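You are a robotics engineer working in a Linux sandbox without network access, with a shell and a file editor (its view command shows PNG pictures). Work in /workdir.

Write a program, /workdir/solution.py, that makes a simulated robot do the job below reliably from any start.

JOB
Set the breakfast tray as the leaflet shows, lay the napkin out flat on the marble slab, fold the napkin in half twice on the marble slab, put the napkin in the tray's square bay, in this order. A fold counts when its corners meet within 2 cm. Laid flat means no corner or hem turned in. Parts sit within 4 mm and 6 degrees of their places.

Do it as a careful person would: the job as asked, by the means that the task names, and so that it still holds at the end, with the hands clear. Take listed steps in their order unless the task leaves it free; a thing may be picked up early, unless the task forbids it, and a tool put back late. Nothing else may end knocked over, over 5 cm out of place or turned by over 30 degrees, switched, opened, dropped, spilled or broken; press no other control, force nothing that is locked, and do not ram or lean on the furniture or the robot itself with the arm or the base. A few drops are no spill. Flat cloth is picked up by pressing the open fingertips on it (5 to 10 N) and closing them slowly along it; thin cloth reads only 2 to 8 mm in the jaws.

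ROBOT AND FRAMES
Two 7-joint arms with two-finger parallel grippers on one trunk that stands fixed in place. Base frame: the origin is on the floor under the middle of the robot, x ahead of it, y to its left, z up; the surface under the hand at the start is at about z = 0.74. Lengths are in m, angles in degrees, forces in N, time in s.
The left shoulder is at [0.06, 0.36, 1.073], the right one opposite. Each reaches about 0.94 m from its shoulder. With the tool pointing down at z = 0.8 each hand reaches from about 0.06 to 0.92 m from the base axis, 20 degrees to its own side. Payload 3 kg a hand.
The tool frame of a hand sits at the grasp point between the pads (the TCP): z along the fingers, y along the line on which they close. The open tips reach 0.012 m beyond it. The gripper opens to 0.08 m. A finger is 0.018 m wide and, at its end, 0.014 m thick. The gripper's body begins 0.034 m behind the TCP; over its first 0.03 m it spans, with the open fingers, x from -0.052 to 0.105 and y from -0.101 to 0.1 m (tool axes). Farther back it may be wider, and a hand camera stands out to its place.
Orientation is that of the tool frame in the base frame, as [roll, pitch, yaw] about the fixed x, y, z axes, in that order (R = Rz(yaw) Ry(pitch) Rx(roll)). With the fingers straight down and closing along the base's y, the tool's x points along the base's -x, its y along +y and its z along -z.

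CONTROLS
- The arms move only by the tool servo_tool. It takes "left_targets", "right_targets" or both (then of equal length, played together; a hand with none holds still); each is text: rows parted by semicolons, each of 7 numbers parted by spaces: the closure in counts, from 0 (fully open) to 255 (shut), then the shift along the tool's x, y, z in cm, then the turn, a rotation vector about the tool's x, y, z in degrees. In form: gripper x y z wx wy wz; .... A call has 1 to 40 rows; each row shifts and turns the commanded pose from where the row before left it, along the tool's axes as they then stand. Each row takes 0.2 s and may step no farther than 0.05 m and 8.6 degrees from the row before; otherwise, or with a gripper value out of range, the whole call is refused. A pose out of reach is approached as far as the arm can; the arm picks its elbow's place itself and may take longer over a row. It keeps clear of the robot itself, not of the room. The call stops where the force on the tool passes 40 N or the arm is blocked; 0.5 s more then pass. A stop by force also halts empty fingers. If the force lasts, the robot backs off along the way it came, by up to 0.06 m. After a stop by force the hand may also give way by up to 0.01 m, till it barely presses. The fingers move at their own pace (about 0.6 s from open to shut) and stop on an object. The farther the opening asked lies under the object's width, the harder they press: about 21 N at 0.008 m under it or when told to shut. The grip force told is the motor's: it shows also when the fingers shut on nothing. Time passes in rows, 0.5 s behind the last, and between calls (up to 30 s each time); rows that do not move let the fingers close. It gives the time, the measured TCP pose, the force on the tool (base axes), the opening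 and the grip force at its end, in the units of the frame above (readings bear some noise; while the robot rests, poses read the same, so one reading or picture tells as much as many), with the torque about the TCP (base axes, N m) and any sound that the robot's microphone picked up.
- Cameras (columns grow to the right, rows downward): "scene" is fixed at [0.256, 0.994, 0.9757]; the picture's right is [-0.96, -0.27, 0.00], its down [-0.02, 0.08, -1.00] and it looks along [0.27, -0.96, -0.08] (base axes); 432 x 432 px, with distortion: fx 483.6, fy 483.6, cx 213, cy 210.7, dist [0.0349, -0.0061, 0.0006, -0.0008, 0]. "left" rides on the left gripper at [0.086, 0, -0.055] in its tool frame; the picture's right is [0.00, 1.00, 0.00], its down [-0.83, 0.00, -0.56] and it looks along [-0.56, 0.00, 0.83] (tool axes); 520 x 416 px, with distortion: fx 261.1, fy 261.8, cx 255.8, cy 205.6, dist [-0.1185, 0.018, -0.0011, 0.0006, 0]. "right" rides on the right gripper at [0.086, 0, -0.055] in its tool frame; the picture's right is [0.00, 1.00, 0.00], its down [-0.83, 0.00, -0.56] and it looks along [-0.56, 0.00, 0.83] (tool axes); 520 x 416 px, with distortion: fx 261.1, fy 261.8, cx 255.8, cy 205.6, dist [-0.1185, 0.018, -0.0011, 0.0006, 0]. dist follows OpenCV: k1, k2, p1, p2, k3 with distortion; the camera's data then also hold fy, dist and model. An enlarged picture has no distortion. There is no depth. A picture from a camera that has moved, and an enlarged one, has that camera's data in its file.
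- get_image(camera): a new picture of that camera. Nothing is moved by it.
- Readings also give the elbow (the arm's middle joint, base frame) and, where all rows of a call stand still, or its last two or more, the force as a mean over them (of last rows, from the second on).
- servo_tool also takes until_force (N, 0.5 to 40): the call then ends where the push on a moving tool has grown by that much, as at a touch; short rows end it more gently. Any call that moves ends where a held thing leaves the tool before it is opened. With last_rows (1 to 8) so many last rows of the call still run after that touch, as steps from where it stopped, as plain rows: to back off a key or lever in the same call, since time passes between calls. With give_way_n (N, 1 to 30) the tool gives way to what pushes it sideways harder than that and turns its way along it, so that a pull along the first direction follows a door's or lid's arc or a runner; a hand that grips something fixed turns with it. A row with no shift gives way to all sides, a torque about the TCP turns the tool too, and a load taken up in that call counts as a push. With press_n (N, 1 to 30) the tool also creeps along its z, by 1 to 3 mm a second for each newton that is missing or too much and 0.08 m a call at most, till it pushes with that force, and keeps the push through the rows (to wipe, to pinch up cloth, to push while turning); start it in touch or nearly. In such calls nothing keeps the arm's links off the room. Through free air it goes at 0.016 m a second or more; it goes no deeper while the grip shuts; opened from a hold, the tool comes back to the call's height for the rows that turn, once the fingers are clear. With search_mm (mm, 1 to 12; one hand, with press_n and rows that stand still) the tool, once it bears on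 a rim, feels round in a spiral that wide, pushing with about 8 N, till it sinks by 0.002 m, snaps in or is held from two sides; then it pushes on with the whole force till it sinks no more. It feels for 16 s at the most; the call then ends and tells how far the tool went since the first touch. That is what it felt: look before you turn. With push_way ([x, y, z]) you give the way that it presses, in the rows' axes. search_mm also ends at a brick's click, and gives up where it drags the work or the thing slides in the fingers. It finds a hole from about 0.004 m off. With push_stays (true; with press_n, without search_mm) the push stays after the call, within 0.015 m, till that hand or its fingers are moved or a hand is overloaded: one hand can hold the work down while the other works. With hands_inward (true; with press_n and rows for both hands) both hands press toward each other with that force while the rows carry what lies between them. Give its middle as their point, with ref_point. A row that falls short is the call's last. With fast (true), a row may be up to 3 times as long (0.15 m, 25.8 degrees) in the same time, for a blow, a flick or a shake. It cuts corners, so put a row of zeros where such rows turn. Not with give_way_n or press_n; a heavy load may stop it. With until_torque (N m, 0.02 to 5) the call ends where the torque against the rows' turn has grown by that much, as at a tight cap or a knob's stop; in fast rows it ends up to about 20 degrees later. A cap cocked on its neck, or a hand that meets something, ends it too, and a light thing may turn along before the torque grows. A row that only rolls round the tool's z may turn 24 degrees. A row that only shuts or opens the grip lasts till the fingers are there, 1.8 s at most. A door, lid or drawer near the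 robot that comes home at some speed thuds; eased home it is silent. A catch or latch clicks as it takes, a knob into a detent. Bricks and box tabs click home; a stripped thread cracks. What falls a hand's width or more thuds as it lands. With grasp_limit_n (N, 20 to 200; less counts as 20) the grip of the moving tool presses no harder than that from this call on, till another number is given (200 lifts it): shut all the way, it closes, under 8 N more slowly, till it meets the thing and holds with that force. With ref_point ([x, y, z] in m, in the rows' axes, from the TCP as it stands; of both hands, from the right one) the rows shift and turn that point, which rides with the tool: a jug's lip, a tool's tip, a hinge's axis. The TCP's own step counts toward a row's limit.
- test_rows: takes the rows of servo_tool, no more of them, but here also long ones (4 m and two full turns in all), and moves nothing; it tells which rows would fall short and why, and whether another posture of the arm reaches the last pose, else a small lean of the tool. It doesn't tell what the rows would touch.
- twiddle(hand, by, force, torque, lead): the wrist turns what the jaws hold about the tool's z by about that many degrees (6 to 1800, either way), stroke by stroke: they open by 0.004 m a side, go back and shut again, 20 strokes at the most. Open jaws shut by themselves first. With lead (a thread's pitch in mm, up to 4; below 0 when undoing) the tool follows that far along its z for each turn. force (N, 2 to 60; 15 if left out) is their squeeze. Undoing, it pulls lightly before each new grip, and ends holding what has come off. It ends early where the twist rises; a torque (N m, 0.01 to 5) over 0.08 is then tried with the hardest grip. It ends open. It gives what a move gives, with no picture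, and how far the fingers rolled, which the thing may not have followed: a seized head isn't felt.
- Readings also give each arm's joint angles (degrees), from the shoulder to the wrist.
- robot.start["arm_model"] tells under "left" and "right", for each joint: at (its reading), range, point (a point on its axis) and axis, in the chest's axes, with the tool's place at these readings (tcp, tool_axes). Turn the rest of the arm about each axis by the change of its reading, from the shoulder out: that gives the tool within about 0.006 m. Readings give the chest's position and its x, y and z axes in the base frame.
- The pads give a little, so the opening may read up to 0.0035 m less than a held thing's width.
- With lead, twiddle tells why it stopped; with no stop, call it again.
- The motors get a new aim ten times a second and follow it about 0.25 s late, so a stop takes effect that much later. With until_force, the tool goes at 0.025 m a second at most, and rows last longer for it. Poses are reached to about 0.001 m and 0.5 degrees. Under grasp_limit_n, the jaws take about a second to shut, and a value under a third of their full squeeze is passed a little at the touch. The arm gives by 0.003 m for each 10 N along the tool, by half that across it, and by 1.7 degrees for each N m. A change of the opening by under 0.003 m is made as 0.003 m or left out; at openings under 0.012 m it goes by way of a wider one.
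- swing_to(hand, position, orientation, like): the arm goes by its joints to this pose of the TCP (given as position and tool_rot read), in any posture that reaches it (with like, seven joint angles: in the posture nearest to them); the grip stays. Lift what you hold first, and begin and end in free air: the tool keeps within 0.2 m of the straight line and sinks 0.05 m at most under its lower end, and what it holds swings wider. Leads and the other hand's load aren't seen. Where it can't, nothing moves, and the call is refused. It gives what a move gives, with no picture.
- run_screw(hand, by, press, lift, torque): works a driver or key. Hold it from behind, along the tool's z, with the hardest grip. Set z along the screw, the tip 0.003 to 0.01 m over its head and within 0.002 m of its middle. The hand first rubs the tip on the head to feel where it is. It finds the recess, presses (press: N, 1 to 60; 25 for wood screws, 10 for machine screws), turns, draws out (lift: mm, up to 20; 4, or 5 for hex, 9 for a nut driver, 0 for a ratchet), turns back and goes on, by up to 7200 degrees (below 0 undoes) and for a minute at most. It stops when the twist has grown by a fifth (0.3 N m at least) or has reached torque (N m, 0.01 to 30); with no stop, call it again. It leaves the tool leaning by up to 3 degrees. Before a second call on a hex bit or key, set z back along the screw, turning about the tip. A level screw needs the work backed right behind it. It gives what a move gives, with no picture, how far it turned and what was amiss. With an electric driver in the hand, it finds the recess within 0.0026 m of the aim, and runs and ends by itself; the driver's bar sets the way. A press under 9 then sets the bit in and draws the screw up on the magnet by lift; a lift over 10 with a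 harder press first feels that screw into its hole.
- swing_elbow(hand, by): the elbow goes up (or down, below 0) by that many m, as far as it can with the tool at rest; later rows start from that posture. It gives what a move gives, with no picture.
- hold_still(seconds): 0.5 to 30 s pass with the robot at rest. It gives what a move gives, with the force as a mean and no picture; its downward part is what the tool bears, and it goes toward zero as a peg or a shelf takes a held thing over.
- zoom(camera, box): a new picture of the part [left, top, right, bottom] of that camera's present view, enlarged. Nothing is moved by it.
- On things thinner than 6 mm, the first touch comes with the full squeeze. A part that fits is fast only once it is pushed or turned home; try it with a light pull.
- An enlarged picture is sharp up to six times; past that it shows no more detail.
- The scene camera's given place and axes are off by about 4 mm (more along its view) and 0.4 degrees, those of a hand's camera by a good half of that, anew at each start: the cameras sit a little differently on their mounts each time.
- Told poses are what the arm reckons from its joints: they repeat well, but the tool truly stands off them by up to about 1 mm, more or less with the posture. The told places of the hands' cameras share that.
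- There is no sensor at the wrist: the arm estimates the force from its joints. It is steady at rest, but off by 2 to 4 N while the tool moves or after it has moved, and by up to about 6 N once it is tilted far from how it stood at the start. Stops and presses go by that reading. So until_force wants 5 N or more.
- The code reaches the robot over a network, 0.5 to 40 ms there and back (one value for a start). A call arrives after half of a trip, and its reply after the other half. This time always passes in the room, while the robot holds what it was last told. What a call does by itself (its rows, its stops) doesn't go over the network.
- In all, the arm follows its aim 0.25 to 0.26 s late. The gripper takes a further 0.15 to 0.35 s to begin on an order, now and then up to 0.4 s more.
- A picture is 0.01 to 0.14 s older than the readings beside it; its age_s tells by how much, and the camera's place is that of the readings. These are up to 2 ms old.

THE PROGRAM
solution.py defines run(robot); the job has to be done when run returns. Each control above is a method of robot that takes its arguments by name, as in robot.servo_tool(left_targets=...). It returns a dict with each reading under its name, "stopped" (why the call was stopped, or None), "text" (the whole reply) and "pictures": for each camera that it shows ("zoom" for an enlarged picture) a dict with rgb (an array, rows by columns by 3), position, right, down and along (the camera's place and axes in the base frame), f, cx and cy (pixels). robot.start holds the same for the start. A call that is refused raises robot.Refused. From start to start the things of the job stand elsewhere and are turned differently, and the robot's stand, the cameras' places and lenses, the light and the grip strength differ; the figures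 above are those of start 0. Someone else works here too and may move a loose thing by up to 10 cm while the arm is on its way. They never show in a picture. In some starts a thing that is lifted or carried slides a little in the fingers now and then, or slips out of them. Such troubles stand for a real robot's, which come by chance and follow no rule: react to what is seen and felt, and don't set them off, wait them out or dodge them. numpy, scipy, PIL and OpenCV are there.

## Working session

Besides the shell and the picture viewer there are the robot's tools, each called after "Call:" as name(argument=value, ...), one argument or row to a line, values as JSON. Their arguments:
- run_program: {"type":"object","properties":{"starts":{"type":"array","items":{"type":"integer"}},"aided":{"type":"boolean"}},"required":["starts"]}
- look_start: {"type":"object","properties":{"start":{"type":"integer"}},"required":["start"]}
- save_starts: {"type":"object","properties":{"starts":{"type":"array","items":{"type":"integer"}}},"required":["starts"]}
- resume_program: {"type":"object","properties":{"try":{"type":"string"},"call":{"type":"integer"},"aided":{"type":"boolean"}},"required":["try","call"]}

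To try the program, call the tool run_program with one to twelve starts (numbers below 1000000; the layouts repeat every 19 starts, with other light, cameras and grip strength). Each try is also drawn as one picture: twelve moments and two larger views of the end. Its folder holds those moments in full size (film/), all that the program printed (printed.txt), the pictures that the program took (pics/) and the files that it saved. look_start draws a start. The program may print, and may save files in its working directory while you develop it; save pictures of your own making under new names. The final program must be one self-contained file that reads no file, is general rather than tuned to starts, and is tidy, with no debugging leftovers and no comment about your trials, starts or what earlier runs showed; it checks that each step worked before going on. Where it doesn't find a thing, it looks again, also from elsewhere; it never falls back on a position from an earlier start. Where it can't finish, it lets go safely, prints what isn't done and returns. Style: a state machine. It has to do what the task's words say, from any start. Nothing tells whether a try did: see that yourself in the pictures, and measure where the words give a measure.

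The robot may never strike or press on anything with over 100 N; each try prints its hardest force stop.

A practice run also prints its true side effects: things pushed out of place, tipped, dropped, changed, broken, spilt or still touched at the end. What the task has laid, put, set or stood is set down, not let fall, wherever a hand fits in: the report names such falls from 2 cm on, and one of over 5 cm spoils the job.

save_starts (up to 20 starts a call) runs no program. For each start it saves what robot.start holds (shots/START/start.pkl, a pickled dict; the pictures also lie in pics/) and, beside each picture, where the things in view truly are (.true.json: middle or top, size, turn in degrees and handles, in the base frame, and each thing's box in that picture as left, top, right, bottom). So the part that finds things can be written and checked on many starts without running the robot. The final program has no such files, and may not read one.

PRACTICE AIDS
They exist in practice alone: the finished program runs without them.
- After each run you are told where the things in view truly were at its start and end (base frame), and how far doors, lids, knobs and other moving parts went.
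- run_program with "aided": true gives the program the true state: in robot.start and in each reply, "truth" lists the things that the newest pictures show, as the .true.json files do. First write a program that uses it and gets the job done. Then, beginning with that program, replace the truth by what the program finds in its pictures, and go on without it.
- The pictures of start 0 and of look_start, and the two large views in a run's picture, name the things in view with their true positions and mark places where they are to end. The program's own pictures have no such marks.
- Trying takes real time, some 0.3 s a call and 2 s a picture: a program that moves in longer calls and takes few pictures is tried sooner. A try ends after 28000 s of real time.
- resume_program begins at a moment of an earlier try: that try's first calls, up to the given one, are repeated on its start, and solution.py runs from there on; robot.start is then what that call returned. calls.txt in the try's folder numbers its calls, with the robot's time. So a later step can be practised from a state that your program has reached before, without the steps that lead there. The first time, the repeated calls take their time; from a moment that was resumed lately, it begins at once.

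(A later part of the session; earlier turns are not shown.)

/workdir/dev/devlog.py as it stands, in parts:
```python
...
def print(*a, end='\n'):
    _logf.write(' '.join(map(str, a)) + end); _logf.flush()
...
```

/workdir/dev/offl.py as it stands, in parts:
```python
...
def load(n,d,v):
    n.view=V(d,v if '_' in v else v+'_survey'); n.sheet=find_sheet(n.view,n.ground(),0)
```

```bash
cd /workdir; cat src/10_base.py; cat dev/ed.py; cat dev/build.py
```

```text
"""Sets the breakfast tray, lays the napkin flat, folds it twice and puts it in the tray's bay."""
import collections
import contextlib
import copy
import enum
import itertools

import cv2
import numpy as np
from scipy import ndimage, optimize
from scipy.spatial.transform import Rotation

TABLE = 0.74
UP = np.array([0.0, 0.0, 1.0])
HANDS = ("left", "right")
SIDE = {"left": 1, "right": -1}
OTHER = {"left": "right", "right": "left"}
SHOULDER = {"left": np.array([0.06, 0.36]), "right": np.array([0.06, -0.36])}
WRIST_RANGE = {"left": (-195, 105), "right": (-105, 195)}
OPEN = 0.08
TIP = 0.012
CAMERA_AT = np.array([0.0855, 0.0, -0.054])
CAMERA_PITCH = 34.0


class Trouble(Exception):
    """A step did not work out."""


# ---------------------------------------------------------------- geometry

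def unit(degrees):
    a = np.radians(degrees)
    return np.stack([np.cos(a), np.sin(a)], -1)


def bearing(v):
    v = np.asarray(v)
    return np.degrees(np.arctan2(v[..., 1], v[..., 0]))


def wrap(degrees, period=360.0):
    return (degrees + period / 2) % period - period / 2


def norm(v):
    return np.linalg.norm(v, axis=-1)


def lift(xy, z):
    xy = np.asarray(xy, float)[..., :2]
    return np.concatenate([xy, np.broadcast_to(z, xy.shape[:-1])[..., None]], -1)


def to_world(frame, points):
    """Points given in a planar frame (x, y, heading) as points of the base frame."""
    points = np.array(points, float)
    points[..., :2] = frame[:2] + points[..., :1] * unit(frame[2]) + points[..., 1:2] * unit(frame[2] + 90)
    return points


def to_frame(frame, points):
    points = np.array(points, float)
    d = points[..., :2] - frame[:2]
    points[..., :2] = np.stack([d @ unit(frame[2]), d @ unit(frame[2] + 90)], -1)
    return points


def turned(v, about, degrees):
    return Rotation.from_rotvec(np.multiply(about, degrees), degrees=True).apply(v)


def pose(xy, z, yaw, pitch=0.0, lean=(0.0, 0.0)):
    """A tool pose as (x, y, z, yaw, tilt about x, tilt about y).

    Yaw is the way the camera faces. Pitch tilts the wrist that way, about the closing line; lean tilts it
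    toward a direction of the base frame, by the vector's length in degrees.
    """
    toward = pitch * unit(yaw) + lean
    return np.array([xy[0], xy[1], z, yaw, -toward[1], toward[0]], float)


def shifted(p, dx=0.0, dy=0.0, dz=0.0):
    return p + [dx, dy, dz, 0, 0, 0]


def at_height(p, z):
    return shifted(p, dz=z - p[2])


def axes(p):
    tilt = Rotation.from_rotvec([p[4], p[5], 0], degrees=True)
    return (tilt * Rotation.from_euler("z", p[3], degrees=True)).as_matrix() @ np.diag([-1.0, 1.0, -1.0])


def pose_from(position, rot, near_yaw):
    matrix = Rotation.from_euler("xyz", rot, degrees=True).as_matrix()
    up = -matrix[:, 2]
    axis = np.cross([0, 0, 1], up)
    tilt = axis / max(norm(axis), 1e-9) * np.arccos(np.clip(up[2], -1, 1))
    yaw = bearing(-(Rotation.from_rotvec(-tilt).as_matrix() @ matrix)[:, 0])
    return np.array([*position, near_yaw + wrap(yaw - near_yaw), *np.degrees(tilt[:2])])


def viewpoint(target, distance, yaw, slant=0.0):
    """The pose whose camera looks at a table point from that far, slanted from straight down."""
    p = pose((0, 0), 0, yaw, CAMERA_PITCH - slant)
    back = np.array([*(-np.sin(np.radians(slant)) * unit(yaw)), np.cos(np.radians(slant))])
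    p[:3] = lift(target, TABLE) + distance * back - axes(p) @ CAMERA_AT
    return p


def wrist_allows(hand, p):
    low, high = WRIST_RANGE[hand]
    return low <= p[3] - bearing(p[:2] - SHOULDER[hand]) <= high


# ---------------------------------------------------------------- pictures

def box_points(x, y, z):
    return np.array([[a, b, c] for a in x for b in y for c in z])


class View:
    """A picture of a hand camera with its place, corrected by that camera's calibration.

    Its tones are the logs of red over green and of green over blue, both zero on marble, and of the brightness.
    """

    def __init__(self, picture, tool, opening, correction, white):
        self.rgb, self.white = picture["rgb"], white
        self.size = np.array(self.rgb.shape[1::-1])
        self.focal = np.array([picture["f"], picture.get("fy", picture["f"])])
        self.middle = np.array([picture["cx"], picture["cy"]])
        self.dist = np.array(picture.get("dist", np.zeros(5)), float)
        self.told_position = np.array(picture["position"], float)
        self.told_axes = np.array([picture["right"], picture["down"], picture["along"]], float).T
        self.tool, self.opening, self.floor = tool, opening, 0.0
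        self.correct(correction)
        self.free = self._unhidden()
        log = np.log(cv2.GaussianBlur(self.rgb.astype(np.float32), (0, 0), 0.9) + 8)
        red, green, blue = np.moveaxis(log, -1, 0)
        self.tones = np.float32(np.stack([red - green - white[0], green - blue - white[1], log.mean(-1)], -1))

    def correct(self, correction):
        """Applies a shift and a turn of the camera on its mount, and a shift in the base frame."""
        self.correction = correction
        self.position = self.told_position + self.told_axes @ correction[:3] + correction[6:]
        self.axes = self.told_axes @ Rotation.from_rotvec(correction[3:6]).as_matrix()

    def project(self, points):
        d = np.float32((np.asarray(points) - self.position) @ self.axes)
        depth = np.maximum(d[..., 2], 1e-3)
        x, y = np.clip(d[..., 0] / depth, -2, 2), np.clip(d[..., 1] / depth, -2, 2)
        k1, k2, p1, p2, _ = self.dist.tolist()
        r2 = x * x + y * y
        k = 1 + k1 * r2 + k2 * r2 * r2
        bent = [x * k + 2 * p1 * x * y + p2 * (r2 + 2 * x * x), y * k + p1 * (r2 + 2 * y * y) + 2 * p2 * x * y]
        return np.stack(bent, -1) * self.focal + self.middle

    def ground(self, pixels, z=TABLE):
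        """Where the rays of these pixels meet the level z."""
        flat = ((np.asarray(pixels, float) - self.middle) / self.focal).reshape(-1, 1, 2)
        rays = lift(cv2.undistortPoints(flat, np.eye(3), self.dist)[:, 0], 1.0) @ self.axes.T
        return (self.position + rays * ((z - self.position[2]) / rays[:, 2:]))[:, :2]

    def _unhidden(self):
        """The pixels that the hand's own fingers and body leave free."""
        free = np.ones(self.rgb.shape[:2], np.uint8)
        gap = self.opening / 2
        blocks = [box_points((-0.03, 0.022), (y, y + 0.04), (-0.04, -0.032)) for y in np.arange(-0.1, 0.09, 0.04)]
        for s in (-1, 1):
            pad = box_points((-0.011, 0.011), (s * (gap - 0.002), s * (gap + 0.016)), (-0.009, 0.014))
            root = box_points((-0.012, 0.012), (s * (gap + 0.004), s * (gap + 0.028)), (-0.04, -0.026))
            blocks += [pad, np.vstack([pad[::2], root])]
        for block in blocks:
            self._hide(free, self.tool[:3] + block @ axes(self.tool).T)
        free[[0, -1]] = free[:, [0, -1]] = 0
        return free

    def _hide(self, free, points):
        cv2.fillConvexPoly(free, cv2.convexHull(np.round(self.project(points)).astype(np.int32)), 0)

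    def behind(self, bodies, floor=0.0):
        """The same view without what lies under the floor, or what these bodies, each given by its points, cover."""
        view = copy.copy(self)
        view.free, view.floor = self.free.copy(), floor
        for points in bodies:
            self._hide(view.free, points)
        return view

    def sample(self, image, pixels, border=cv2.BORDER_REPLICATE):
        flat = np.asarray(pixels, np.float32).reshape(-1, 2)
        padded = np.pad(flat, ((0, -len(flat) % 512), (0, 0))).reshape(-1, 512, 2)
        values = cv2.remap(image, padded, None, cv2.INTER_LINEAR, borderMode=border)
        return values.reshape(-1, *image.shape[2:])[:len(flat)].reshape(*pixels.shape[:-1], *image.shape[2:])

    def sees(self, pixels):
        return self.sample(self.free, pixels, cv2.BORDER_CONSTANT) > 0

    def tones_at(self, points):
        """The tones at these points, and which of the points are in sight."""
        pixels = self.project(points)
        return self.sample(self.tones, pixels), self.sees(pixels) & (points[..., 2] > self.floor)

    def contrast(self, points, normals, reach, sharp=False):
        """How plainly an edge shows across each point, from 0 to 1, and which of the points are in sight.

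        With sharp, what goes on changing outside the edge, as in soft shade or in print, does not count.
        """
        weights = np.float32([2.5, 2.0, 1.0])
        (inner, seen), (outer, seen_too) = (self.tones_at(points + s * reach * normals) for s in (-1, 1))
        step = norm((inner - outer) * weights)
        noise = norm((self.tones_at(points + 3 * reach * normals)[0] - outer) * weights) if sharp else 0.0
        return (step - noise) / (step + noise + 0.15), seen & seen_too


def make_grid(low, high, step):
    x, y = (np.arange(a, b + step / 2, step) for a, b in zip(low, high))
    return np.stack(np.meshgrid(x, y, indexing="ij"), -1)


# ---------------------------------------------------------------- the arms

FELL_SHORT = "it fell short"


def counts(opening):
    return int(round(np.clip(255 * (1 - opening / OPEN), 0, 255)))


class Arms:
    """Moves the hands to poses of the base frame and takes their pictures."""

    def __init__(self, robot):
        self.robot = robot
        self.reading = robot.start
        self.aim = {hand: np.zeros(6) for hand in HANDS}
        self.aim = {hand: self.measured(hand) for hand in HANDS}
        self.closure = {hand: counts(self.opening(hand)) for hand in HANDS}
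        self.correction = {hand: np.zeros(9) for hand in HANDS}
        self.white = {hand: np.array([0.11, 0.12]) for hand in HANDS}
        self.lens = {}

    def measured(self, hand):
        return pose_from(self.reading[hand + "_position"], self.reading[hand + "_tool_rot"], self.aim[hand][3])

    def opening(self, hand):
        return self.reading[hand + "_grip_width"]

    def force(self, hand):
        return np.array(self.reading.get(hand + "_mean force", self.reading[hand + "_force"]))

    def _track(self, paths, step, turn):
        """The poses, row by row, that take each hand through its waypoints in step with the other."""
        tracks = {hand: [self.aim[hand]] for hand in paths}
        for goals in zip(*paths.values()):
            spans = [goal - track[-1] for goal, track in zip(goals, tracks.values())]
            n = max(max(norm(s[:3]) / step, np.hypot(s[3], norm(s[4:])) * 1.15 / turn) for s in spans)
            n = max(1, int(np.ceil(n - 1e-6)))
            for span, track in zip(spans, tracks.values()):
                start = track[-1]
                track += [start + span * (i + 1) / n for i in range(n)]
        return tracks

    def _rows(self, hand, track, closure=None):
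        """The rows of a track, in the course of which the fingers go evenly to the closure, if one is given."""
        rows = []
        closures = np.linspace(self.closure[hand], self.closure[hand] if closure is None else closure, len(track))
        for a, b, fingers in zip(track, track[1:], closures[1:]):
            shift = axes(a).T @ (b[:3] - a[:3]) * 100
            turn = Rotation.from_matrix(axes(a).T @ axes(b)).as_rotvec(degrees=True)
            rows.append(f"{fingers:.0f} " + " ".join(f"{v:.4f}" for v in (*shift, *turn)))
        return rows

    def _servo(self, rows, **options):
        self.reading = self.robot.servo_tool(**{h + "_targets": ";".join(r) for h, r in rows.items()}, **options)
        if "40 N" in (self.reading["stopped"] or ""): print("HARD", self.reading["clock"], options, self.reading["stopped"][:150])  #dev
        return self.reading["stopped"]

    def move_both(self, paths, step=0.045, turn=8.4, settle=0, **options):
        """Runs the waypoints of one hand or both. Tells why the move ended early, or None."""
        tracks = self._track(paths, step, turn)
        tracks = {hand: track + [track[-1]] * settle for hand, track in tracks.items()}
        for first in range(0, len(next(iter(tracks.values()))) - 1, 40):
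            part = {hand: track[first:first + 41] for hand, track in tracks.items()}
            stopped = self._servo({hand: self._rows(hand, track) for hand, track in part.items()}, **options)
            for hand, track in part.items():
                self.aim[hand] = track[-1]
                miss = self.measured(hand) - track[-1]
                if stopped or norm(miss[:3]) > 0.003 or norm(miss[3:]) > 1.5:
                    self.aim[hand] = self.measured(hand)
                if not stopped and (norm(miss[:3]) > 0.012 or norm(miss[3:]) > 5):
                    stopped = FELL_SHORT
                    print("SHORT", hand, miss, track[-1], [l for l in self.reading["text"].split("\n") if "reach" in l or hand + "_joint" in l])  #dev
            if stopped:
                return stopped
        return None

    def move(self, hand, *waypoints, **options):
        return self.move_both({hand: waypoints}, **options)

    def twist(self, hand):
        """How far the upper arm or the forearm is rolled out of the arm's upright plane."""
        return np.abs(self.reading[hand + "_joint angles"])[[2, 4]].max()

    def raise_elbow(self, hand):
        if self.twist(hand) > 25:
            print("  elbow", hand, self.reading[hand + "_joint angles"], self.reading["clock"], end=" ")  #dev
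            with contextlib.suppress(self.robot.Refused):
                self.reading = self.robot.swing_elbow(hand=hand, by=0.2)
            print("->", self.reading[hand + "_joint angles"], self.reading["clock"], np.round((self.measured(hand) - self.aim[hand]) * [1000, 1000, 1000, 1, 1, 1], 1))  #dev

    def swing(self, hand, goal, roll=0.0):
        """Goes to the goal by the joints, into the posture with the elbow upright and the forearm rolled that far."""
        rot = Rotation.from_matrix(axes(goal)).as_euler("xyz", degrees=True)
        s, aside = SIDE[hand], float(bearing(goal[:2] - SHOULDER[hand]))
        like = [-s * aside, 0, 0, 145, roll, 40, s * (float(goal[3]) - aside) - roll]
        try:
            self.reading = self.robot.swing_to(hand=hand, position=goal[:3].tolist(), orientation=rot.tolist(), like=like)
        except self.robot.Refused as refusal:
            raise Trouble(f"the {hand} arm finds no way back") from refusal
        self.aim[hand] = goal.copy()
        self.aim[hand] = self.measured(hand)
        print("  SWING", hand, self.aim[hand], self.reading[hand + "_joint angles"])  #dev

    def home_in(self, hand, goal, tolerance=0.0006):
        """Takes out what a free hand's measured pose still lacks of the goal."""
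        for _ in range(3):
            miss = goal - self.measured(hand)
            if norm(miss[:3]) < tolerance and norm(miss[3:]) < 0.6:
                break
            if self.move(hand, self.aim[hand] + miss, settle=1):
                return
        self.aim[hand] = goal.copy()

    def reaches(self, paths):
        """Whether the arms can follow these waypoints from where they are."""
        if not all(wrist_allows(hand, p) for hand, path in paths.items() for p in path):
            return False
        tracks = self._track(paths, 0.15, 30)
        rows = {hand + "_targets": ";".join(self._rows(hand, track)) for hand, track in tracks.items()}
        try:
            return "fall short" not in self.robot.test_rows(**rows)["text"]
        except self.robot.Refused:
            return False

    def set_opening(self, hand, opening):
        """The opening that the next move goes to."""
        self.closure[hand] = counts(opening)

    def grip(self, hands, *openings, **options):
        """Takes the fingers of these hands through the openings while the arms stand still."""
        for hand in hands:
            self.set_opening(hand, openings[-1])
        return self._servo({hand: [f"{counts(w)} 0 0 0 0 0 0" for w in openings] for hand in hands}, **options)

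    def move_fingers(self, goals, opening, steps, **options):
        """Takes the fingers evenly to that opening while their hands move to the goals."""
        rows = {hand: self._rows(hand, np.linspace(self.aim[hand], goal, steps + 1), counts(opening))
                for hand, goal in goals.items()}
        for hand, goal in goals.items():
            self.set_opening(hand, opening)
            rows[hand] += self._rows(hand, [goal] * 3)
        stopped = self._servo(rows, **options)
        for hand, goal in goals.items():
            self.aim[hand] = self.measured(hand) if stopped or options else goal
        return stopped

    def look(self, hand):
        picture = self.robot.get_image(camera=hand)["pictures"][hand]
        return View(picture, self.measured(hand), self.opening(hand), self.correction[hand], self.white[hand])

    def zoom(self, hand, points):
        """An enlarged picture that takes in these points, as far as the camera sees them."""
        whole = self.lens.get(hand) or self.look(hand)
        self.lens[hand] = whole
        tool = self.measured(hand)
        in_tool = (np.reshape(points, (-1, 3)) - tool[:3]) @ axes(tool)
        pixels = whole.project(whole.tool[:3] + in_tool @ axes(whole.tool).T)
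        low, high = np.clip(pixels.min(0), 0, whole.size), np.clip(pixels.max(0), 0, whole.size)
        span = whole.size * np.clip(np.max((high - low) / whole.size), 0.17, 1.0)
        corner = np.clip((low + high - span) / 2, 0, whole.size - span)
        box = [int(v) for v in (*corner, *(corner + span))]
        picture = self.robot.zoom(camera=hand, box=box)["pictures"]["zoom"]
        return View(picture, tool, self.opening(hand), self.correction[hand], self.white[hand])

def sub(f,a,b,n=1):
    f='/workdir/src/'+f
    s=open(f).read(); assert a in s,(f,a); open(f,'w').write(s.replace(a,b,n))
def between(f,a,b,new):
    f='/workdir/src/'+f
    s=open(f).read(); i=s.index(a); j=s.index(b,i) if b else len(s); open(f,'w').write(s[:i]+new+s[j:])
import glob,sys,re
parts=[open(f).read().rstrip()+'\n' for f in sorted(glob.glob('/workdir/src/*.py'))]
src='\n\n'.join(parts)
if 'final' in sys.argv:
    src=''.join(l for l in src.splitlines(True) if not l.rstrip().endswith('#dev'))
else:
    for extra in sys.argv[1:]: src+='\n\n'+open(extra).read()
    src+='\n\n'+open('/workdir/dev/devlog.py').read()
compile(src,'solution.py','exec')
open('/workdir/solution.py','w').write(src)
print(len(src.splitlines()),'lines')
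```

```bash
cd /workdir; cat src/40_room.py; cat dev/devlog.py; cat dev/offl.py; cat dev/sm.py
```

```text
# ---------------------------------------------------------------- the room and the way through it

def box_skin(x, y, z, gap=0.011):
    ticks = [np.linspace(*side, int(abs(side[1] - side[0]) / gap) + 2) for side in (x, y, z)]
    points = np.stack(np.meshgrid(*ticks, indexing="ij"), -1)
    inner = np.zeros(points.shape[:3], bool)
    inner[1:-1, 1:-1, 1:-1] = True
    return points[~inner]


PALM = np.concatenate([box_skin((-0.027, 0.027), (-0.102, 0.102), (-0.065, -0.034), 0.008),
                       box_skin((-0.033, 0.033), (-0.102, 0.102), (-0.11, -0.065)),
                       box_skin((-0.053, -0.027), (-0.018, 0.018), (-0.085, -0.046), 0.008),
                       box_skin((0.075, 0.112), (-0.015, 0.015), (-0.09, -0.05), 0.008),
                       box_skin((0.03, 0.075), (-0.006, 0.006), (-0.1, -0.068)),
                       box_skin((-0.055, 0.055), (-0.095, 0.095), (-0.16, -0.11), 0.02),
                       box_skin((-0.06, 0.06), (-0.06, 0.06), (-0.28, -0.16), 0.02)])


def hand_points(opening):
    """The skin of a hand in its tool frame."""
    finger = np.concatenate([box_skin((-0.009, 0.009), (0, 0.015), (-0.01, TIP), 0.008),
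                             box_skin((-0.011, 0.011), (0, 0.022), (-0.023, -0.01), 0.008),
                             box_skin((-0.012, 0.012), (0, 0.028), (-0.034, -0.023), 0.008)]) + [0, opening / 2, 0]
    return np.concatenate([PALM, finger, finger * [1, -1, 1]])


def arm_strain(hand, p):
    """Zero where the arm is at ease in this pose; it grows as the arm is stretched or folded, to 1 at its limit."""
    stretch = norm(p[:3] - 0.21 * axes(p)[:, 2] - lift(SHOULDER[hand], 1.073))
    folded = norm(p[:2] - 0.3 * axes(p)[:2, 2] - SHOULDER[hand])
    return max((stretch - 0.72) / 0.08, (0.38 - folded) / 0.13, 0.0)


class Room:
    """Where the things stand, and the heights that a hand has to stay above."""

    CELL = 0.0025
    LOW, HIGH = np.array([0.1, -0.9]), np.array([1.15, 0.9])
    MARGINS = (0.003, 0.006, 0.01, 0.015, 0.022)
    WALL = 0.393

    def __init__(self):
        self.slab = self.tray = self.leaflet = None
        self.parts = {}
        self.napkin, self.napkin_height = np.zeros((0, 2)), 0.055
        self.busy_hand = np.zeros((0, 3))
        self.grid = make_grid(self.LOW, self.HIGH, self.CELL)
        self.relief = {}

    def on_slab(self, x=0.0, y=0.0):
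        return to_world(self.slab, [x, y])

    def cells(self, points):
        index = np.round((points[..., :2] - self.LOW) / self.CELL).astype(int)
        return tuple(np.clip(index[..., i], 0, self.grid.shape[i] - 1) for i in (0, 1))

    def under_leaflet(self, points, margin=0.0):
        x, y = np.moveaxis(to_frame(self.leaflet, points[..., :2]), -1, 0)
        return (x > -margin) & (x < LEAFLET_DEPTH + margin) & (np.abs(y) < LEAFLET_WIDTH / 2 + margin)

    def chart(self, without=()):
        """Draws the heights anew, leaving out the named things."""
        top = np.full(self.grid.shape[:2], TABLE, np.float32)

        def raise_to(where, z):
            np.maximum(top, np.where(where, z, 0), out=top)

        x, y = np.moveaxis(to_frame(self.slab, self.grid), -1, 0)
        beside = (y > 0.475) | (y < -0.49)
        raise_to(beside & (x > -0.2), TABLE + 0.075)
        raise_to(beside & (x > 0.1), np.minimum(TABLE + (x - 0.1) * 1.88, 1.01))
        x, y = np.moveaxis(to_frame(self.leaflet, self.grid), -1, 0)
        raise_to(self.under_leaflet(self.grid), TABLE + np.minimum(x / LEAFLET_RISE[0], LEAFLET_FACE) * LEAFLET_RISE[2])
        x, y = np.abs(np.moveaxis(to_frame(self.tray, self.grid), -1, 0))
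        on_tray = (x < TRAY[0] / 2) & (y < TRAY[1] / 2)
        in_bay = np.abs(to_frame(self.tray, self.grid) - BAY).max(-1) < BAY_SIDE / 2
        raise_to(on_tray, np.where(in_bay, TRAY_FLOOR, DECK))
        raise_to(on_tray & (x > TRAY[0] / 2 - 0.01) & (y < 0.042), 0.773)
        if "napkin" not in without:
            cloth = np.zeros(top.shape, np.uint8)
            cloth[self.cells(self.napkin)] = 1
            raise_to(cv2.dilate(cloth, np.ones((3, 3))) > 0, TABLE + self.napkin_height)
        hand = np.zeros_like(top)
        np.maximum.at(hand, self.cells(self.busy_hand), self.busy_hand[:, 2])
        raise_to(True, cv2.morphologyEx(hand, cv2.MORPH_CLOSE, np.ones((9, 9))))
        for name, (foot, axis) in self.parts.items():
            if name not in without:
                shape = SHAPES[name]
                along = np.linspace(0, shape.height, 12)
                for h, r in zip(along, shape.radius_at(along)):
                    centre = foot + axis * h
                    patch = tuple(slice(max(i - 13, 0), i + 14) for i in self.cells(centre))
                    disc = norm(self.grid[patch] - centre[:2]) < r + 0.001
                    top[patch] = np.maximum(top[patch], disc * (centre[2] + r * norm(axis[:2])))
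        for margin in self.MARGINS:
            size = 2 * round(margin / self.CELL) + 1
            self.relief[margin] = cv2.dilate(top, cv2.getStructuringElement(cv2.MORPH_ELLIPSE, (size, size)))

    def headroom(self, p, skin, margin):
        """How far a hand's skin at this pose is above whatever lies within that margin of it."""
        points = p[:3] + skin @ axes(p).T
        return np.min(points[:, 2] - self.relief[margin][self.cells(points)])

    def off_wall(self, p, skin):
        return self.slab[0] + self.WALL - p[0] - np.max(skin @ axes(p)[0])

    def clearance(self, p, skin):
        """The widest of the margins that the hand keeps at this pose."""
        return next((m for m in self.MARGINS[::-1]
                     if self.off_wall(p, skin) > m and self.headroom(p, skin, m) > min(m, 0.004)), 0.0)

    def routes(self, start, goal, skin, floor):
        """Ways from one pose to another that skim over everything, the lowest and shortest first."""
        middle = (start + goal) / 2
        vias = [[]] + [[np.append(self.on_slab(x, y), middle[2:])] for x in (-0.17, -0.08, 0.0, 0.08)
                       for y in to_frame(self.slab, middle[:2])[1] + np.array([-0.1, 0.0, 0.1])]
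        vias += [[np.append(middle[:2], start[2:])], [np.append(middle[:2], goal[2:])]]
        found = []
        for via in vias:
            track = [start]
            for a, b in zip([start, *via], [*via, goal]):
                n = int(max(norm((b - a)[:2]) / 0.023, norm((b - a)[3:]) / 7)) + 1
                track += list(np.linspace(a, b, n + 1)[1:])
            track = np.array(track)
            gaps = [self.off_wall(p, skin) for p in track]
            if min(gaps) < min(0.015, gaps[0], gaps[-1]) - 0.001:
                continue
            need = np.array([p[2] - self.headroom(p, skin, 0.022) + 0.011 for p in track])
            need = ndimage.maximum_filter1d(np.maximum(need, floor) + np.clip(need - floor, 0, 0.007), 3)
            run = np.append(0, np.cumsum(norm(np.diff(track[:, :2], axis=0)) + 1e-4))
            need[[0, -1]] = np.maximum(need[[0, -1]], [start[2], goal[2]])
            track[:, 2] = np.max(need - 0.8 * np.abs(run - run[:, None]), 1)
            if floor > TABLE + 0.11:
                track[:, 2] = np.maximum(track[:, 2], np.linspace(start[2], goal[2], len(track)))
            cost = np.sum(track[:, 2] - floor + 0.012)
            found.append((cost, [track[0], *track, track[-1], goal] if track[0, 2] > start[2] + 0.004 else [*track[1:], goal]))
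        return [path for _, path in sorted(found, key=lambda item: item[0])]


class Cell:
    """The arms in the room: moves that keep clear of things, and looks at them."""

    CRUISE = TABLE + 0.13

    def __init__(self, robot):
        self.arms, self.room = Arms(robot), Room()

    @staticmethod
    def parking(hand):
        return pose((0.42, 0.56 * SIDE[hand]), 1.07, 0)

    def travel(self, hand, goal, skin=None, floor=CRUISE, first_try=True):
        """Takes a hand to the goal over everything charted. False where the arm has no way there."""
        arms = self.arms
        if not wrist_allows(hand, goal):
            return False
        if skin is None:
            skin = hand_points(max(arms.opening(hand), OPEN * (1 - arms.closure[hand] / 255)))
        for path in self.room.routes(arms.aim[hand], goal, skin, floor)[:4]:
            stride, highest = max(3, len(path) // 10), np.argmax([p[2] for p in path])
            if arms.reaches({hand: path[highest % stride:-1:stride] + [goal]}):
                stopped = arms.move(hand, *path, step=0.03, settle=2)
                if stopped and not (stopped == FELL_SHORT and first_try):
                    raise Trouble(f"the {hand} hand was stopped on its way ({stopped})")
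                arms.raise_elbow(hand)
                return not stopped or self.travel(hand, goal, skin, floor, first_try=False)
        return False

    def park(self, hand):
        """Takes the hand out of the way and the arm to its usual posture."""
        arms, goal = self.arms, self.parking(hand)
        if norm((arms.aim[hand] - goal)[:3]) > 0.02:
            self.room.chart()
            if not self.travel(hand, goal):
                x, y, z, yaw = arms.aim[hand][:4]
                arms.move(hand, at_height(arms.aim[hand], max(z, TABLE + 0.1)), pose((max(x, 0.4), y), 1.05, yaw))
                arms.swing(hand, goal)
            elif arms.twist(hand) > 30:
                arms.swing(hand, goal)

    @contextlib.contextmanager
    def keeping_off(self, hand):
        """Charts that hand for as long as the other one works beside it."""
        p = self.arms.aim[hand]
        self.room.busy_hand = p[:3] + hand_points(0) @ axes(p).T
        self.room.chart()
        try:
            yield
        finally:
            self.room.busy_hand = np.zeros((0, 3))
            self.room.chart()

    def view(self, hand, target, distance, yaw, slant):
        """A picture of the target from about that direction, or None where the arm cannot get there."""
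        self.park(OTHER[hand])
        self.arms.set_opening(hand, OPEN)
        for nearer, flatter, turn in ((1, 0, 0), (1, 12, 0), (0.85, 20, 0), (0.85, 12, 25), (0.85, 12, -25)):
            p = viewpoint(target, distance * nearer, yaw + turn, slant + flatter)
            if self.room.clearance(p, hand_points(OPEN)) > 0.02 and self.travel(hand, p):
                return self.arms.look(hand)
        return None

    def views(self, hand, *spots):
        """Pictures of slab places, each given as x, y, distance, yaw and slant."""
        views = [self.view(hand, self.room.on_slab(x, y), *way) for x, y, *way in spots]
        return [view for view in views if view]

# ---- dev only
import pickle as _pk, time as _time
_logf = open('log.txt', 'a')
np.set_printoptions(precision=4, suppress=True, linewidth=200)
NO_TRAY = globals().get('NO_TRAY', False)
DEV_CAP = globals().get("DEV_CAP", 1600)
def print(*a, end='\n'):
    _logf.write(' '.join(map(str, a)) + end); _logf.flush()
_N = [0]
def keep(name, view):
    _pk.dump(dict(pic=dict(rgb=view.rgb, f=view.focal[0], fy=view.focal[1], cx=view.middle[0], cy=view.middle[1], dist=view.dist, position=view.told_position,
        right=view.told_axes[:, 0], down=view.told_axes[:, 1], along=view.told_axes[:, 2]), tool=view.tool, opening=view.opening, cw=(view.correction, view.white)), open(name + '.pkl', 'wb'))
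    return view
import itertools as _it
COUNT = _it.count(100)
_run = run
def run(robot):
    import traceback
    global VARIANT
    VARIANT = VARIANTS(robot) if 'VARIANTS' in globals() else int(abs(robot.start['pictures']['scene']['position'][0]) * 1e4) if 'scene' in robot.start.get('pictures', {}) else 0
    try:
        _run(robot)
    except Exception:
        print('CRASH', traceback.format_exc())
_SEQ = _it.count(0)
_SC = {}
def snap(robot, tag, picture=True):
    if 'p' not in _SC: _SC['p'] = robot.get_image(camera='scene')['pictures']['scene']
    p = _SC['p']; c = _SC.get('S', np.array([.57, 0])); d = np.array([c[0] - .05, c[1] - .04, .8]) - p['position']
    w = d @ p['along']; x = p['cx'] + p['f'] * (d @ p['right']) / w; y = p['cy'] + p['f'] * (d @ p['down']) / w; r = p['f'] * .27 / w
    H, W = p['rgb'].shape[:2]
    r = robot.zoom(camera='scene', box=[int(max(x - r, 0)), int(max(y - .8 * r, 0)), int(min(x + r, W)), int(min(y + .8 * r, H))])
    cv2.imwrite(f's{next(_SEQ):02d}_{tag.split()[0]}.png', r['pictures']['zoom']['rgb'][..., ::-1])
    for t in r.get('truth', []):
        if 'tray' in t['name'] and 'centre' in t:
            if norm(np.subtract(_SC.setdefault('tray', t['centre']), t['centre'])) > .0015: print('TRAYMOVED', tag, _SC['tray'], t['centre']); _SC['tray'] = t['centre']
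    for t in r.get('truth', []):
        if t['name'] == 'napkin':
            print('NAP', tag, t['own_corners'], t['lies_open'], t['top_z']); return np.array(t['own_corners'])
    print('NAP', tag)
def note(view, corners=(), tag='c'):
    n = next(_SEQ); keep(f'v{n:02d}_{tag}', view); _pk.dump([tuple(c) for c in corners], open(f'c{n:02d}.pkl', 'wb'))
    print(f'  v{n:02d}', *['%d%d %.2f (%.3f %.3f %.0f)' % (*(c.kind or (9, 9)), c.score, *c.frame) for c in corners])
def fingers(n, hand, tag):
    a = n.arms; t = a.measured(hand)
    note(a.zoom(hand, t[:3] + box_points((-.01, .01), (-.03, .03), (-.01, .03)) @ axes(t).T), (), tag)
def report(robot, tag):
    T = snap(robot, tag)
    if T is not None:
        pairs = sorted((norm(T[i] - T[j]) * 1000, norm((T[i] - T[j])[:2]) * 1000) for i in range(4) for j in range(i))
        print('PAIRS', tag, ' '.join('%.0f/%.0f' % p for p in pairs), 'z', np.round((T[:, 2] - TABLE) * 1000))
def watch(job, state):
    if state.name in 'SPREAD SMOOTH TURN TURN_OVER MIDDLE OFFER FOLD STROKE STOW CENTRE FREE_NAPKIN'.split():
        report(job.arms.robot, state.name + str(job.napkin.folds or 0))
def intool(n, tag):
    a = n.arms; T = snap(a.robot, tag)
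    for h in HANDS if T is not None else ():
        m = a.measured(h); r = (T - m[:3]) @ axes(m) * 1000
        print('  intool', h, a.opening(h), *[np.round(x, 1) for x in r if norm(x) < 45])
NM={'blue coffee beaker':'beaker','small honey pot':'honey pot','yellow egg cup':'egg cup','boiled egg':'egg','salt shaker':'salt shaker','pepper shaker':'pepper shaker','green butter pot':'butter pot','wooden egg rest':'egg rest'}
def truth(robot, name):
    r = robot.get_image(camera='scene')
    for t in r.get('truth', []):
        if NM.get(t['name']) == name: print('  TRUTH', {k: v for k, v in t.items() if k != 'box'})
import sys; sys.path.insert(0,'/workdir/dev')
from clib import *
import re, types
def handler(d):
    d=d if d.startswith('/') else '/workdir/runs/'+d
    L=open(d+'/log.txt').read().split('\n')
    l=[l for l in L if l.startswith('slab')][-1]
    a=[np.array([float(x) for x in s.split()]) for s in re.findall(r'\[(.*?)\]',l)]
    room=Room(); room.slab,room.tray,room.leaflet=a; room.chart()
    return NapkinHandler(types.SimpleNamespace(arms=None,room=room)),L
def load(n,d,v):
    n.view=V(d,v if '_' in v else v+'_survey'); n.sheet=find_sheet(n.view,n.ground(),0)
import sys,glob,re,itertools
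for d in sorted(glob.glob('/workdir/runs/%s*'%sys.argv[1])):
    try: L=open(d+'/log.txt').read().split('\n')
    except OSError: print(d.split('/')[-1],'no log'); continue
    out=[]
    for l in L:
        if l.startswith('PAIRS'):
            w=l.split(); t=w[1]
            if t.startswith('FREE'): continue
            if t[-1] in '0': out.append(t[:-1])
            else: out.append('%s[%s]'%(t,' '.join(w[2:4]) if t[-1]=='1' else w[7]))
        elif re.match('Trouble|CRASH|SKIP|TRAYMOVED|HARD|SHORT|Gave|The tray',l): out.append('<'+re.sub('Trouble while [^:]*: ','',l)[:11 if l.startswith('SHORT') else 48]+'>')
        elif l.startswith('  inset') or l.startswith('VAR'): out.append(l.strip())
    res=[]; i=0
    while i<len(out):
        for k in (1,2,3):
            n=1
            while out[i+n*k:i+(n+1)*k]==out[i:i+k]: n+=1
            if n>1: res.append('(%s)x%d'%(' '.join(out[i:i+k]),n)); i+=n*k; break
        else: res.append(out[i]); i+=1
    t=[l for l in L if l.startswith('==')]
    print(d.split('/')[-1],' '.join(res).replace('FOLD_','').replace('_STRIP','').replace('SMOOTH','SM'), t[-1].split()[-1] if t else '')
```

```bash
cd /workdir; grep -n "righting\|Trouble\|SHORT\|HARD\|^slab" runs/062_start319/log.txt | cut -c1-420 | head -30; echo; grep -h "in hand" runs/0[3-6]*/log.txt | awk '{g=$(NF-1)-$NF; if (g>0.1) print g, $0}' | sort -n | cut -c1-120 | tail -50; grep -h "in hand" runs/0[3-6]*/log.txt | wc -l
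```

```text
2:slab [0.5431 0.0385 0.    ] 0.35447250115135387 [ 0.5335 -0.3044  0.    ] 0.6534814140846418 [0.72   0.0298 2.0556] 0.5264355792287583
37:Trouble while seating a part: the egg is not where it was.
73:  righting left False [  0.5991   0.3478   0.7652  70.3047 -37.6599  13.4807] [   0.3711   -0.0983    0.7651 -205.6675  -16.8369  -35.0353]
76:SHORT left [ 0.0008  0.0301  0.0339 12.7993 -1.0325  2.3733] [   0.3711   -0.0983    0.7771 -205.6675  -16.8369  -35.0353] ['left_joint angles: [136.1, 68.3, -62.8, 132.0, 121.5, 23.1, -208.7]', "left hand out of reach, approached as far as the arm can: row 5 (row 5: the arm would meet the robot's body; short by 0.018 m and 7.0 degrees)"]
78:Trouble while standing a fallen part up: the left hand has no way on with the egg.
81:Trouble while putting a held part aside: there is no place to put the egg aside.
84:Trouble while putting a held part aside: there is no place to put the egg aside.
87:Trouble while putting a held part aside: there is no place to put the egg aside.
90:Trouble while putting a held part aside: there is no place to put the egg aside.
93:Trouble while putting a held part aside: there is no place to put the egg aside.
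96:Trouble while putting a held part aside: there is no place to put the egg aside.
99:Trouble while putting a held part aside: there is no place to put the egg aside.
102:Trouble while putting a held part aside: there is no place to put the egg aside.
105:Trouble while putting a held part aside: there is no place to put the egg aside.
108:Trouble while putting a held part aside: there is no place to put the egg aside.
111:Trouble while putting a held part aside: there is no place to put the egg aside.
114:Trouble while putting a held part aside: there is no place to put the egg aside.
117:Trouble while putting a held part aside: there is no place to put the egg aside.

0.1   in hand pepper shaker [ 6.3  7.8 -7.2] 0.68 0.58
0.11   in hand butter pot [-10.2   5.4  -7.2] 0.68 0.57
0.11   in hand butter pot [-5.7   3.   -6.75] 0.69 0.58
0.11   in hand butter pot [-5.7   3.3  -8.55] 0.73 0.62
0.11   in hand butter pot [-5.7   4.5  -7.65] 0.7 0.59
0.11   in hand honey pot [0.9  2.7  0.45] 0.76 0.65
0.11   in hand pepper shaker [ 5.1   7.8  -3.15] 0.64 0.53
0.11   in hand pepper shaker [5.1 7.8 3.6] 0.62 0.51
0.14   in hand egg [ -3.6   7.2 -20.4] 0.64 0.5
0.18   in hand egg cup [-14.7  -4.2  -2.7] 0.35 0.17
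0.18   in hand honey pot [ 5.7 -2.7 -0.9] 0.78 0.6
0.18   in hand honey pot [1.2 4.8 4.5] 0.6 0.42
0.18   in hand honey pot [3.9 6.  9. ] 0.6 0.42
0.19   in hand honey pot [-6.3 12.  -6.3] 0.61 0.42
0.22   in hand beaker [-0.9   9.   -1.35] 0.71 0.49
0.25   in hand salt shaker [ 4.8   3.6  18.45] 0.61 0.36
0.27   in hand honey pot [ 0.6 11.1  0. ] 0.85 0.58
0.28   in hand beaker [-1.2  9.6  0.9] 0.72 0.44
0.31   in hand egg [ 3. 12.  0.] 0.6 0.29
0.38   in hand egg [ 3.6 11.4  1.2] 0.64 0.26
626
```

```bash
cd /workdir; grep -n "joints\|HARD\|Trouble\|^slab\|  end \|follow" runs/062_start313/log.txt | cut -c1-260 | head -40; echo; grep -h "  joints" runs/0[56]*/log.txt | awk '{print $2}' | sort | uniq -c; grep -l "joints -20" runs/0[56]*/log.txt
```

```text
2:slab [ 0.4953 -0.0595 -0.3005] 0.41227966880796174 [ 0.4871 -0.4042 -0.3606] 0.5868065550625344 [ 0.6676 -0.07    3.5606] 0.496418735490311
50:Trouble while seating a part: the honey pot is not where it was.
186:  end [-0.1852  0.1499] [-0.1627 -0.1655]
194:  follow [-3.      0.      0.6529] 0.97
195:  end [-0.2468  0.2031] [-0.2432 -0.1131]
199:HARD 577.2 {} stopped in row 12 (left hand): the force on the tool passed its limit at 40 N (the readings are from after the stop); the commanded pose is now the me
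200:  joints -20 [12.8, 21.8, 22.5, 156.7, -120.2, 25.4, 61.9] [24.6, 22.1, 15.4, 153.4, -121.0, 22.3, 68.7] stopped in row 12 (left hand): the force on the tool passed its limit at 40 N (the readings are from after the stop); the commanded pose is now the mea
202:Trouble while folding the napkin: the fingers did not get under the napkin.
204:HARD 581.1 {} stopped in row 4 (left hand): the force on the tool passed its limit at 40 N (the readings are from after the stop); the commanded pose is now the mea
213:  follow [11.28    0.     -0.1741] 0.93
214:  end [-0.235   0.2031] [-0.2324 -0.1131]
216:  end [-0.235   0.2031] [-0.2324 -0.1131]
227:  follow [-1.2  0.   0. ] 0.91
228:  end [-0.2432  0.2031] [-0.2432 -0.1131]
232:  joints -20 [20.4, 13.7, 13.6, 158.4, -112.4, 18.0, 54.6] [24.0, 15.4, 13.1, 155.4, -114.4, 16.3, 59.1] None
239:Trouble while folding the napkin: the napkin's end was not well caught.
249:  follow [-10.32    -1.2      0.4353] 0.94
250:  end [-0.2547  0.2019] [-0.2523 -0.1143]
252:  end [-0.2547  0.2019] [-0.2523 -0.1143]
262:  follow [-1.2     1.68   -0.6094] 0.94
263:  end [-0.2165  0.2048] [-0.2199 -0.1114]
265:  end [-0.2165  0.2048] [-0.2199 -0.1114]
272:  follow [-1.8  -0.48  0.  ] 0.85
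273:  end [-0.2438  0.2026] [-0.2438 -0.1136]
277:  joints -20 [21.2, 13.7, 13.1, 158.4, -112.2, 18.0, 54.9] [24.2, 15.4, 13.1, 155.5, -114.8, 16.5, 59.7] None
284:Trouble while folding the napkin: the napkin's end was not well caught.
294:  follow [-10.8     -0.48     0.1741] 0.92
295:  end [-0.2551  0.2022] [-0.2541 -0.1141]
297:  end [-0.2551  0.2022] [-0.2541 -0.1141]
307:  follow [-1.8     1.8    -0.4788] 0.91
308:  end [-0.2175  0.2049] [-0.2201 -0.1113]
310:  end [-0.2175  0.2049] [-0.2201 -0.1113]
317:  follow [-0.72    0.      0.9141] 0.87
318:  end [-0.2452  0.2031] [-0.2402 -0.1131]
322:  joints -20 [13.9, 14.1, 19.9, 158.8, -112.2, 19.7, 53.6] [23.8, 15.2, 13.5, 155.5, -113.6, 16.4, 58.9] None
329:Trouble while folding the napkin: the napkin's end was not well caught.
339:  follow [-10.32  -0.48   0.  ] 0.92
340:  end [-0.2556  0.2026] [-0.2505 -0.1136]
342:  end [-0.2556  0.2026] [-0.2505 -0.1136]
351:  follow [-3.     -4.8     1.4799] 0.89

     30 -20
      6 -25
    222 -30
      1 [10.0,
      1 [11.5,
      2 [11.6,
      1 [12.5,
      1 [13.5,
      1 [13.6,
      1 [14.2,
      1 [14.3,
      1 [14.6,
      1 [15.3,
      1 [15.5,
      1 [15.8,
      1 [16.5,
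      1 [16.7,
      2 [16.9,
      1 [17.3,
      1 [17.4,
      1 [17.8,
      1 [17.9,
      1 [18.1,
      1 [18.2,
      1 [18.4,
      1 [18.5,
      2 [18.6,
      1 [19.3,
      1 [19.7,
      1 [21.0,
      1 [21.9,
      1 [22.6,
      1 [23.2,
      1 [24.3,
      1 [24.5,
      1 [24.6,
      1 [24.9,
      1 [25.1,
      1 [27.0,
      1 [29.1,
      1 [30.7,
      1 [31.0,
      1 [31.1,
      1 [33.3,
      1 [34.0,
      1 [34.7,
      1 [35.0,
      1 [35.1,
      1 [35.9,
      1 [36.0,
      1 [36.3,
      1 [36.5,
      1 [36.6,
      1 [37.3,
      1 [38.1,
      2 [38.9,
      1 [40.8,
      1 [41.6,
      1 [41.7,
      1 [42.5,
      1 [43.7,
      1 [44.8,
      1 [45.6,
      1 [46.4,
      1 [46.9,
      1 [5.2,
      1 [51.1,
      1 [6.5,
runs/054_start190/log.txt
runs/054_start199/log.txt
runs/056_start190/log.txt
runs/057_start190/log.txt
runs/058_start190/log.txt
runs/059_start304/log.txt
runs/060_start323/log.txt
runs/061_start323/log.txt
runs/062_start313/log.txt
runs/062_start342/log.txt
```

```bash
cd /workdir; sed -n 186,212p runs/062_start313/log.txt | cut -c1-330; grep -n "57[0-9]\.[0-9]" runs/062_start313/calls.txt | cut -c1-400 | head -20; echo; grep -n -B8 -A3 "HARD" runs/060_start323/log.txt | cut -c1-330 | head -60; python3 - <<'E'
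import pickle,glob
s=pickle.load(open(glob.glob('/workdir/shots/*/start.pkl')[0],'rb'))
for j in s['arm_model']['left']['joints'] if 'joints' in s['arm_model']['left'] else s['arm_model']['left']: print(j)
E
```

```text
  end [-0.1852  0.1499] [-0.1627 -0.1655]
  drag None [-0.9283  0.8225 -0.1   ] [-0.2282  0.0245 -0.8   ] [ 0.6 -1.   3.3] [ 2.4 -1.7  3.4]
NAP OFFER0 [[0.251, 0.143, 0.733], [0.252, -0.175, 0.733], [0.57, -0.165, 0.756], [0.571, 0.141, 0.75]] 0.98 0.756
PAIRS OFFER0 306/306 318/318 319/318 320/320 444/443 449/449 z [-7. -7. 16. 10.]
== READ_NAPKIN 554.6
  elbow right [4.6, -3.6, 28.8, 116.5, 7.6, 75.3, 30.5] 565.5 -> [4.6, -3.6, 28.8, 116.5, 7.6, 75.3, 30.5] 566.4 [ 0.8 -0.2 -1.5  0.3  0.1  0.2]
  v12
  sheet (array([-0.0713,  0.0432,  0.4163]), array([0.303 , 0.3252]), np.float64(0.966))
  follow [-3.      0.      0.6529] 0.97
  end [-0.2468  0.2031] [-0.2432 -0.1131]
== FOLD 566.4
  SWING right [  0.3903  -0.1749   0.8703  90.004   -5.4462 -30.1142] [7.9, -4.4, 18.2, 160.4, -94.9, 16.3, 27.8]
  SWING left [  0.3893   0.1446   0.8704 -90.0287   1.6605 -29.9927] [16.5, -2.0, 12.5, 157.8, -96.8, 15.2, 32.6]
HARD 577.2 {} stopped in row 12 (left hand): the force on the tool passed its limit at 40 N (the readings are from after the stop); the commanded pose is now the me
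  joints -20 [12.8, 21.8, 22.5, 156.7, -120.2, 25.4, 61.9] [24.6, 22.1, 15.4, 153.4, -121.0, 22.3, 68.7] stopped in row 12 (left hand): the force on the tool passed its limit at 40 N (the readings are from after the stop); the commanded pose is now the measured one
NAP under [[0.253, 0.144, 0.736], [0.253, -0.175, 0.733], [0.57, -0.165, 0.756], [0.571, 0.141, 0.75]] 0.98 0.756
Trouble while folding the napkin: the fingers did not get under the napkin.
== FREE_NAPKIN 577.2
HARD 581.1 {} stopped in row 4 (left hand): the force on the tool passed its limit at 40 N (the readings are from after the stop); the commanded pose is now the mea
  SWING left [ 0.4197  0.56    1.0702  0.2    -0.2    -0.0007] [-29.5, -23.5, 0.3, 143.2, 0.4, 60.4, -29.2]
  SWING right [ 0.42   -0.56    1.0699 -0.1998  0.0993 -0.2003] [-29.6, -23.6, 0.4, 143.4, 0.5, 60.2, -29.2]
NAP FREE_NAPKIN0 [[0.255, 0.14, 0.702], [0.261, -0.174, 0.702], [0.546, -0.166, 0.757], [0.548, 0.142, 0.75]] 0.89 0.757
PAIRS FREE_NAPKIN0 290/285 297/293 308/308 314/314 426/422 430/427 z [-38. -38.  17.  10.]
== READ_NAPKIN 594.7
  elbow right [-7.4, -4.6, 40.6, 116.7, 8.6, 75.5, 30.2] 600.3 -> [-7.4, -4.6, 40.6, 116.7, 8.6, 75.5, 30.2] 601.1 [-1.5 -0.4 -1.1  0.  -0.2  0.1]
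  v15
  sheet (array([-0.0825,  0.0445,  0.0962]), array([0.279, 0.327]), np.float64(0.965))
354:354 572.6 s swing_to
355:355 572.6 s test_rows
356:356 572.6 s test_rows
357:357 572.6 s test_rows
358:358 574.4 s servo_tool
359:359 577.2 s servo_tool
360:360 577.2 s zoom
361:361 579.1 s servo_tool
990:990 1571.1 s swing_to
991:991 1572.0 s servo_tool
992:992 1573.6 s servo_tool
993:993 1573.7 s test_rows
994:994 1573.7 s test_rows
995:995 1573.7 s test_rows
996:996 1573.7 s test_rows
997:997 1576.3 s servo_tool

114-== SPREAD 358.3
115-  pair 1.99
116-  v22 11 0.95 (0.317 0.141 271) 99 0.72 (0.341 -0.178 15)
117-  take right Corner(frame=array([ 0.341 , -0.1778, 15.0674]), kind=None, score=np.float64(0.7196140708062684))
118-  PINCH right [  0.348   -0.1655   0.752  150.0674  -0.       0.    ] 0.753 0.002
119-    width 0.002
120-  take left Corner(frame=array([  0.3172,   0.1406, 271.0598]), kind=(1, 1), score=np.float32(0.95296216))
121-  v23 11 0.95 (0.303 0.129 272)
122:HARD 385.3 {'press_n': 7} stopped in row 6 (left hand): the force on the tool passed its limit at 40 N (the readings are from after the stop); the commanded pose is now the mea
123-  PINCH left [   0.313     0.1189    0.752  -133.0731   -0.        0.    ] 0.7537 0.0017
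124-    width 0.0017
125-  carry (array([  0.392 ,   0.0782,   1.0996, -89.8   ]), 0.0017) (array([ 0.3949, -0.1616,  1.0965, 90.4   ]), 0.002) 
--
205-  elbow right [61.1, -3.4, -26.1, 116.4, 4.2, 75.2, 33.8] 585.3 -> [61.1, -3.4, -26.1, 116.4, 4.2, 75.2, 33.8] 586.1 [-0.1  0.   0.   0.   0.   0. ]
206-  v46
207-  sheet (array([ -0.1538,   0.046 , -89.6995]), array([0.327 , 0.1365]), np.float64(0.943))
208-  follow [ 0.      0.48   -0.1704] 0.85
209-  end [-0.2415  0.2089] [-0.2425 -0.118 ]
210-== HANG_OUT 586.1
211-  SWING right [  0.3905  -0.1762   0.8699  90.4851  -5.5074 -30.1513] [13.0, -4.3, 12.9, 160.4, -95.3, 16.8, 27.4]
212-  SWING left [  0.3888   0.1436   0.8703 -89.5272   1.9216 -29.8771] [18.4, -2.0, 10.8, 157.8, -95.9, 15.5, 32.3]
213:HARD 596.6 {} stopped in row 12 (right hand): the force on the tool passed its limit at 40 N (the readings are from after the stop); the commanded pose is now the m
214-  joints -20 [13.5, 21.4, 21.9, 157.6, -120.8, 25.9, 63.1] [24.1, 22.0, 15.5, 154.1, -123.0, 21.9, 70.2] stopped in row 12 (right hand): the force on the tool passed its limit at 40 N (the readings are from after the stop); the commanded pose is now the measured one
215-NAP under [[0.404, -0.162, 0.754], [0.399, 0.131, 0.753], [0.411, 0.145, 0.744], [0.397, -0.159, 0.748]] 0.5 0.755
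216-Trouble while hanging the napkin out from a hem: the fingers did not get under the napkin.
at
range
point
axis
slides
tcp
tool_axes
```

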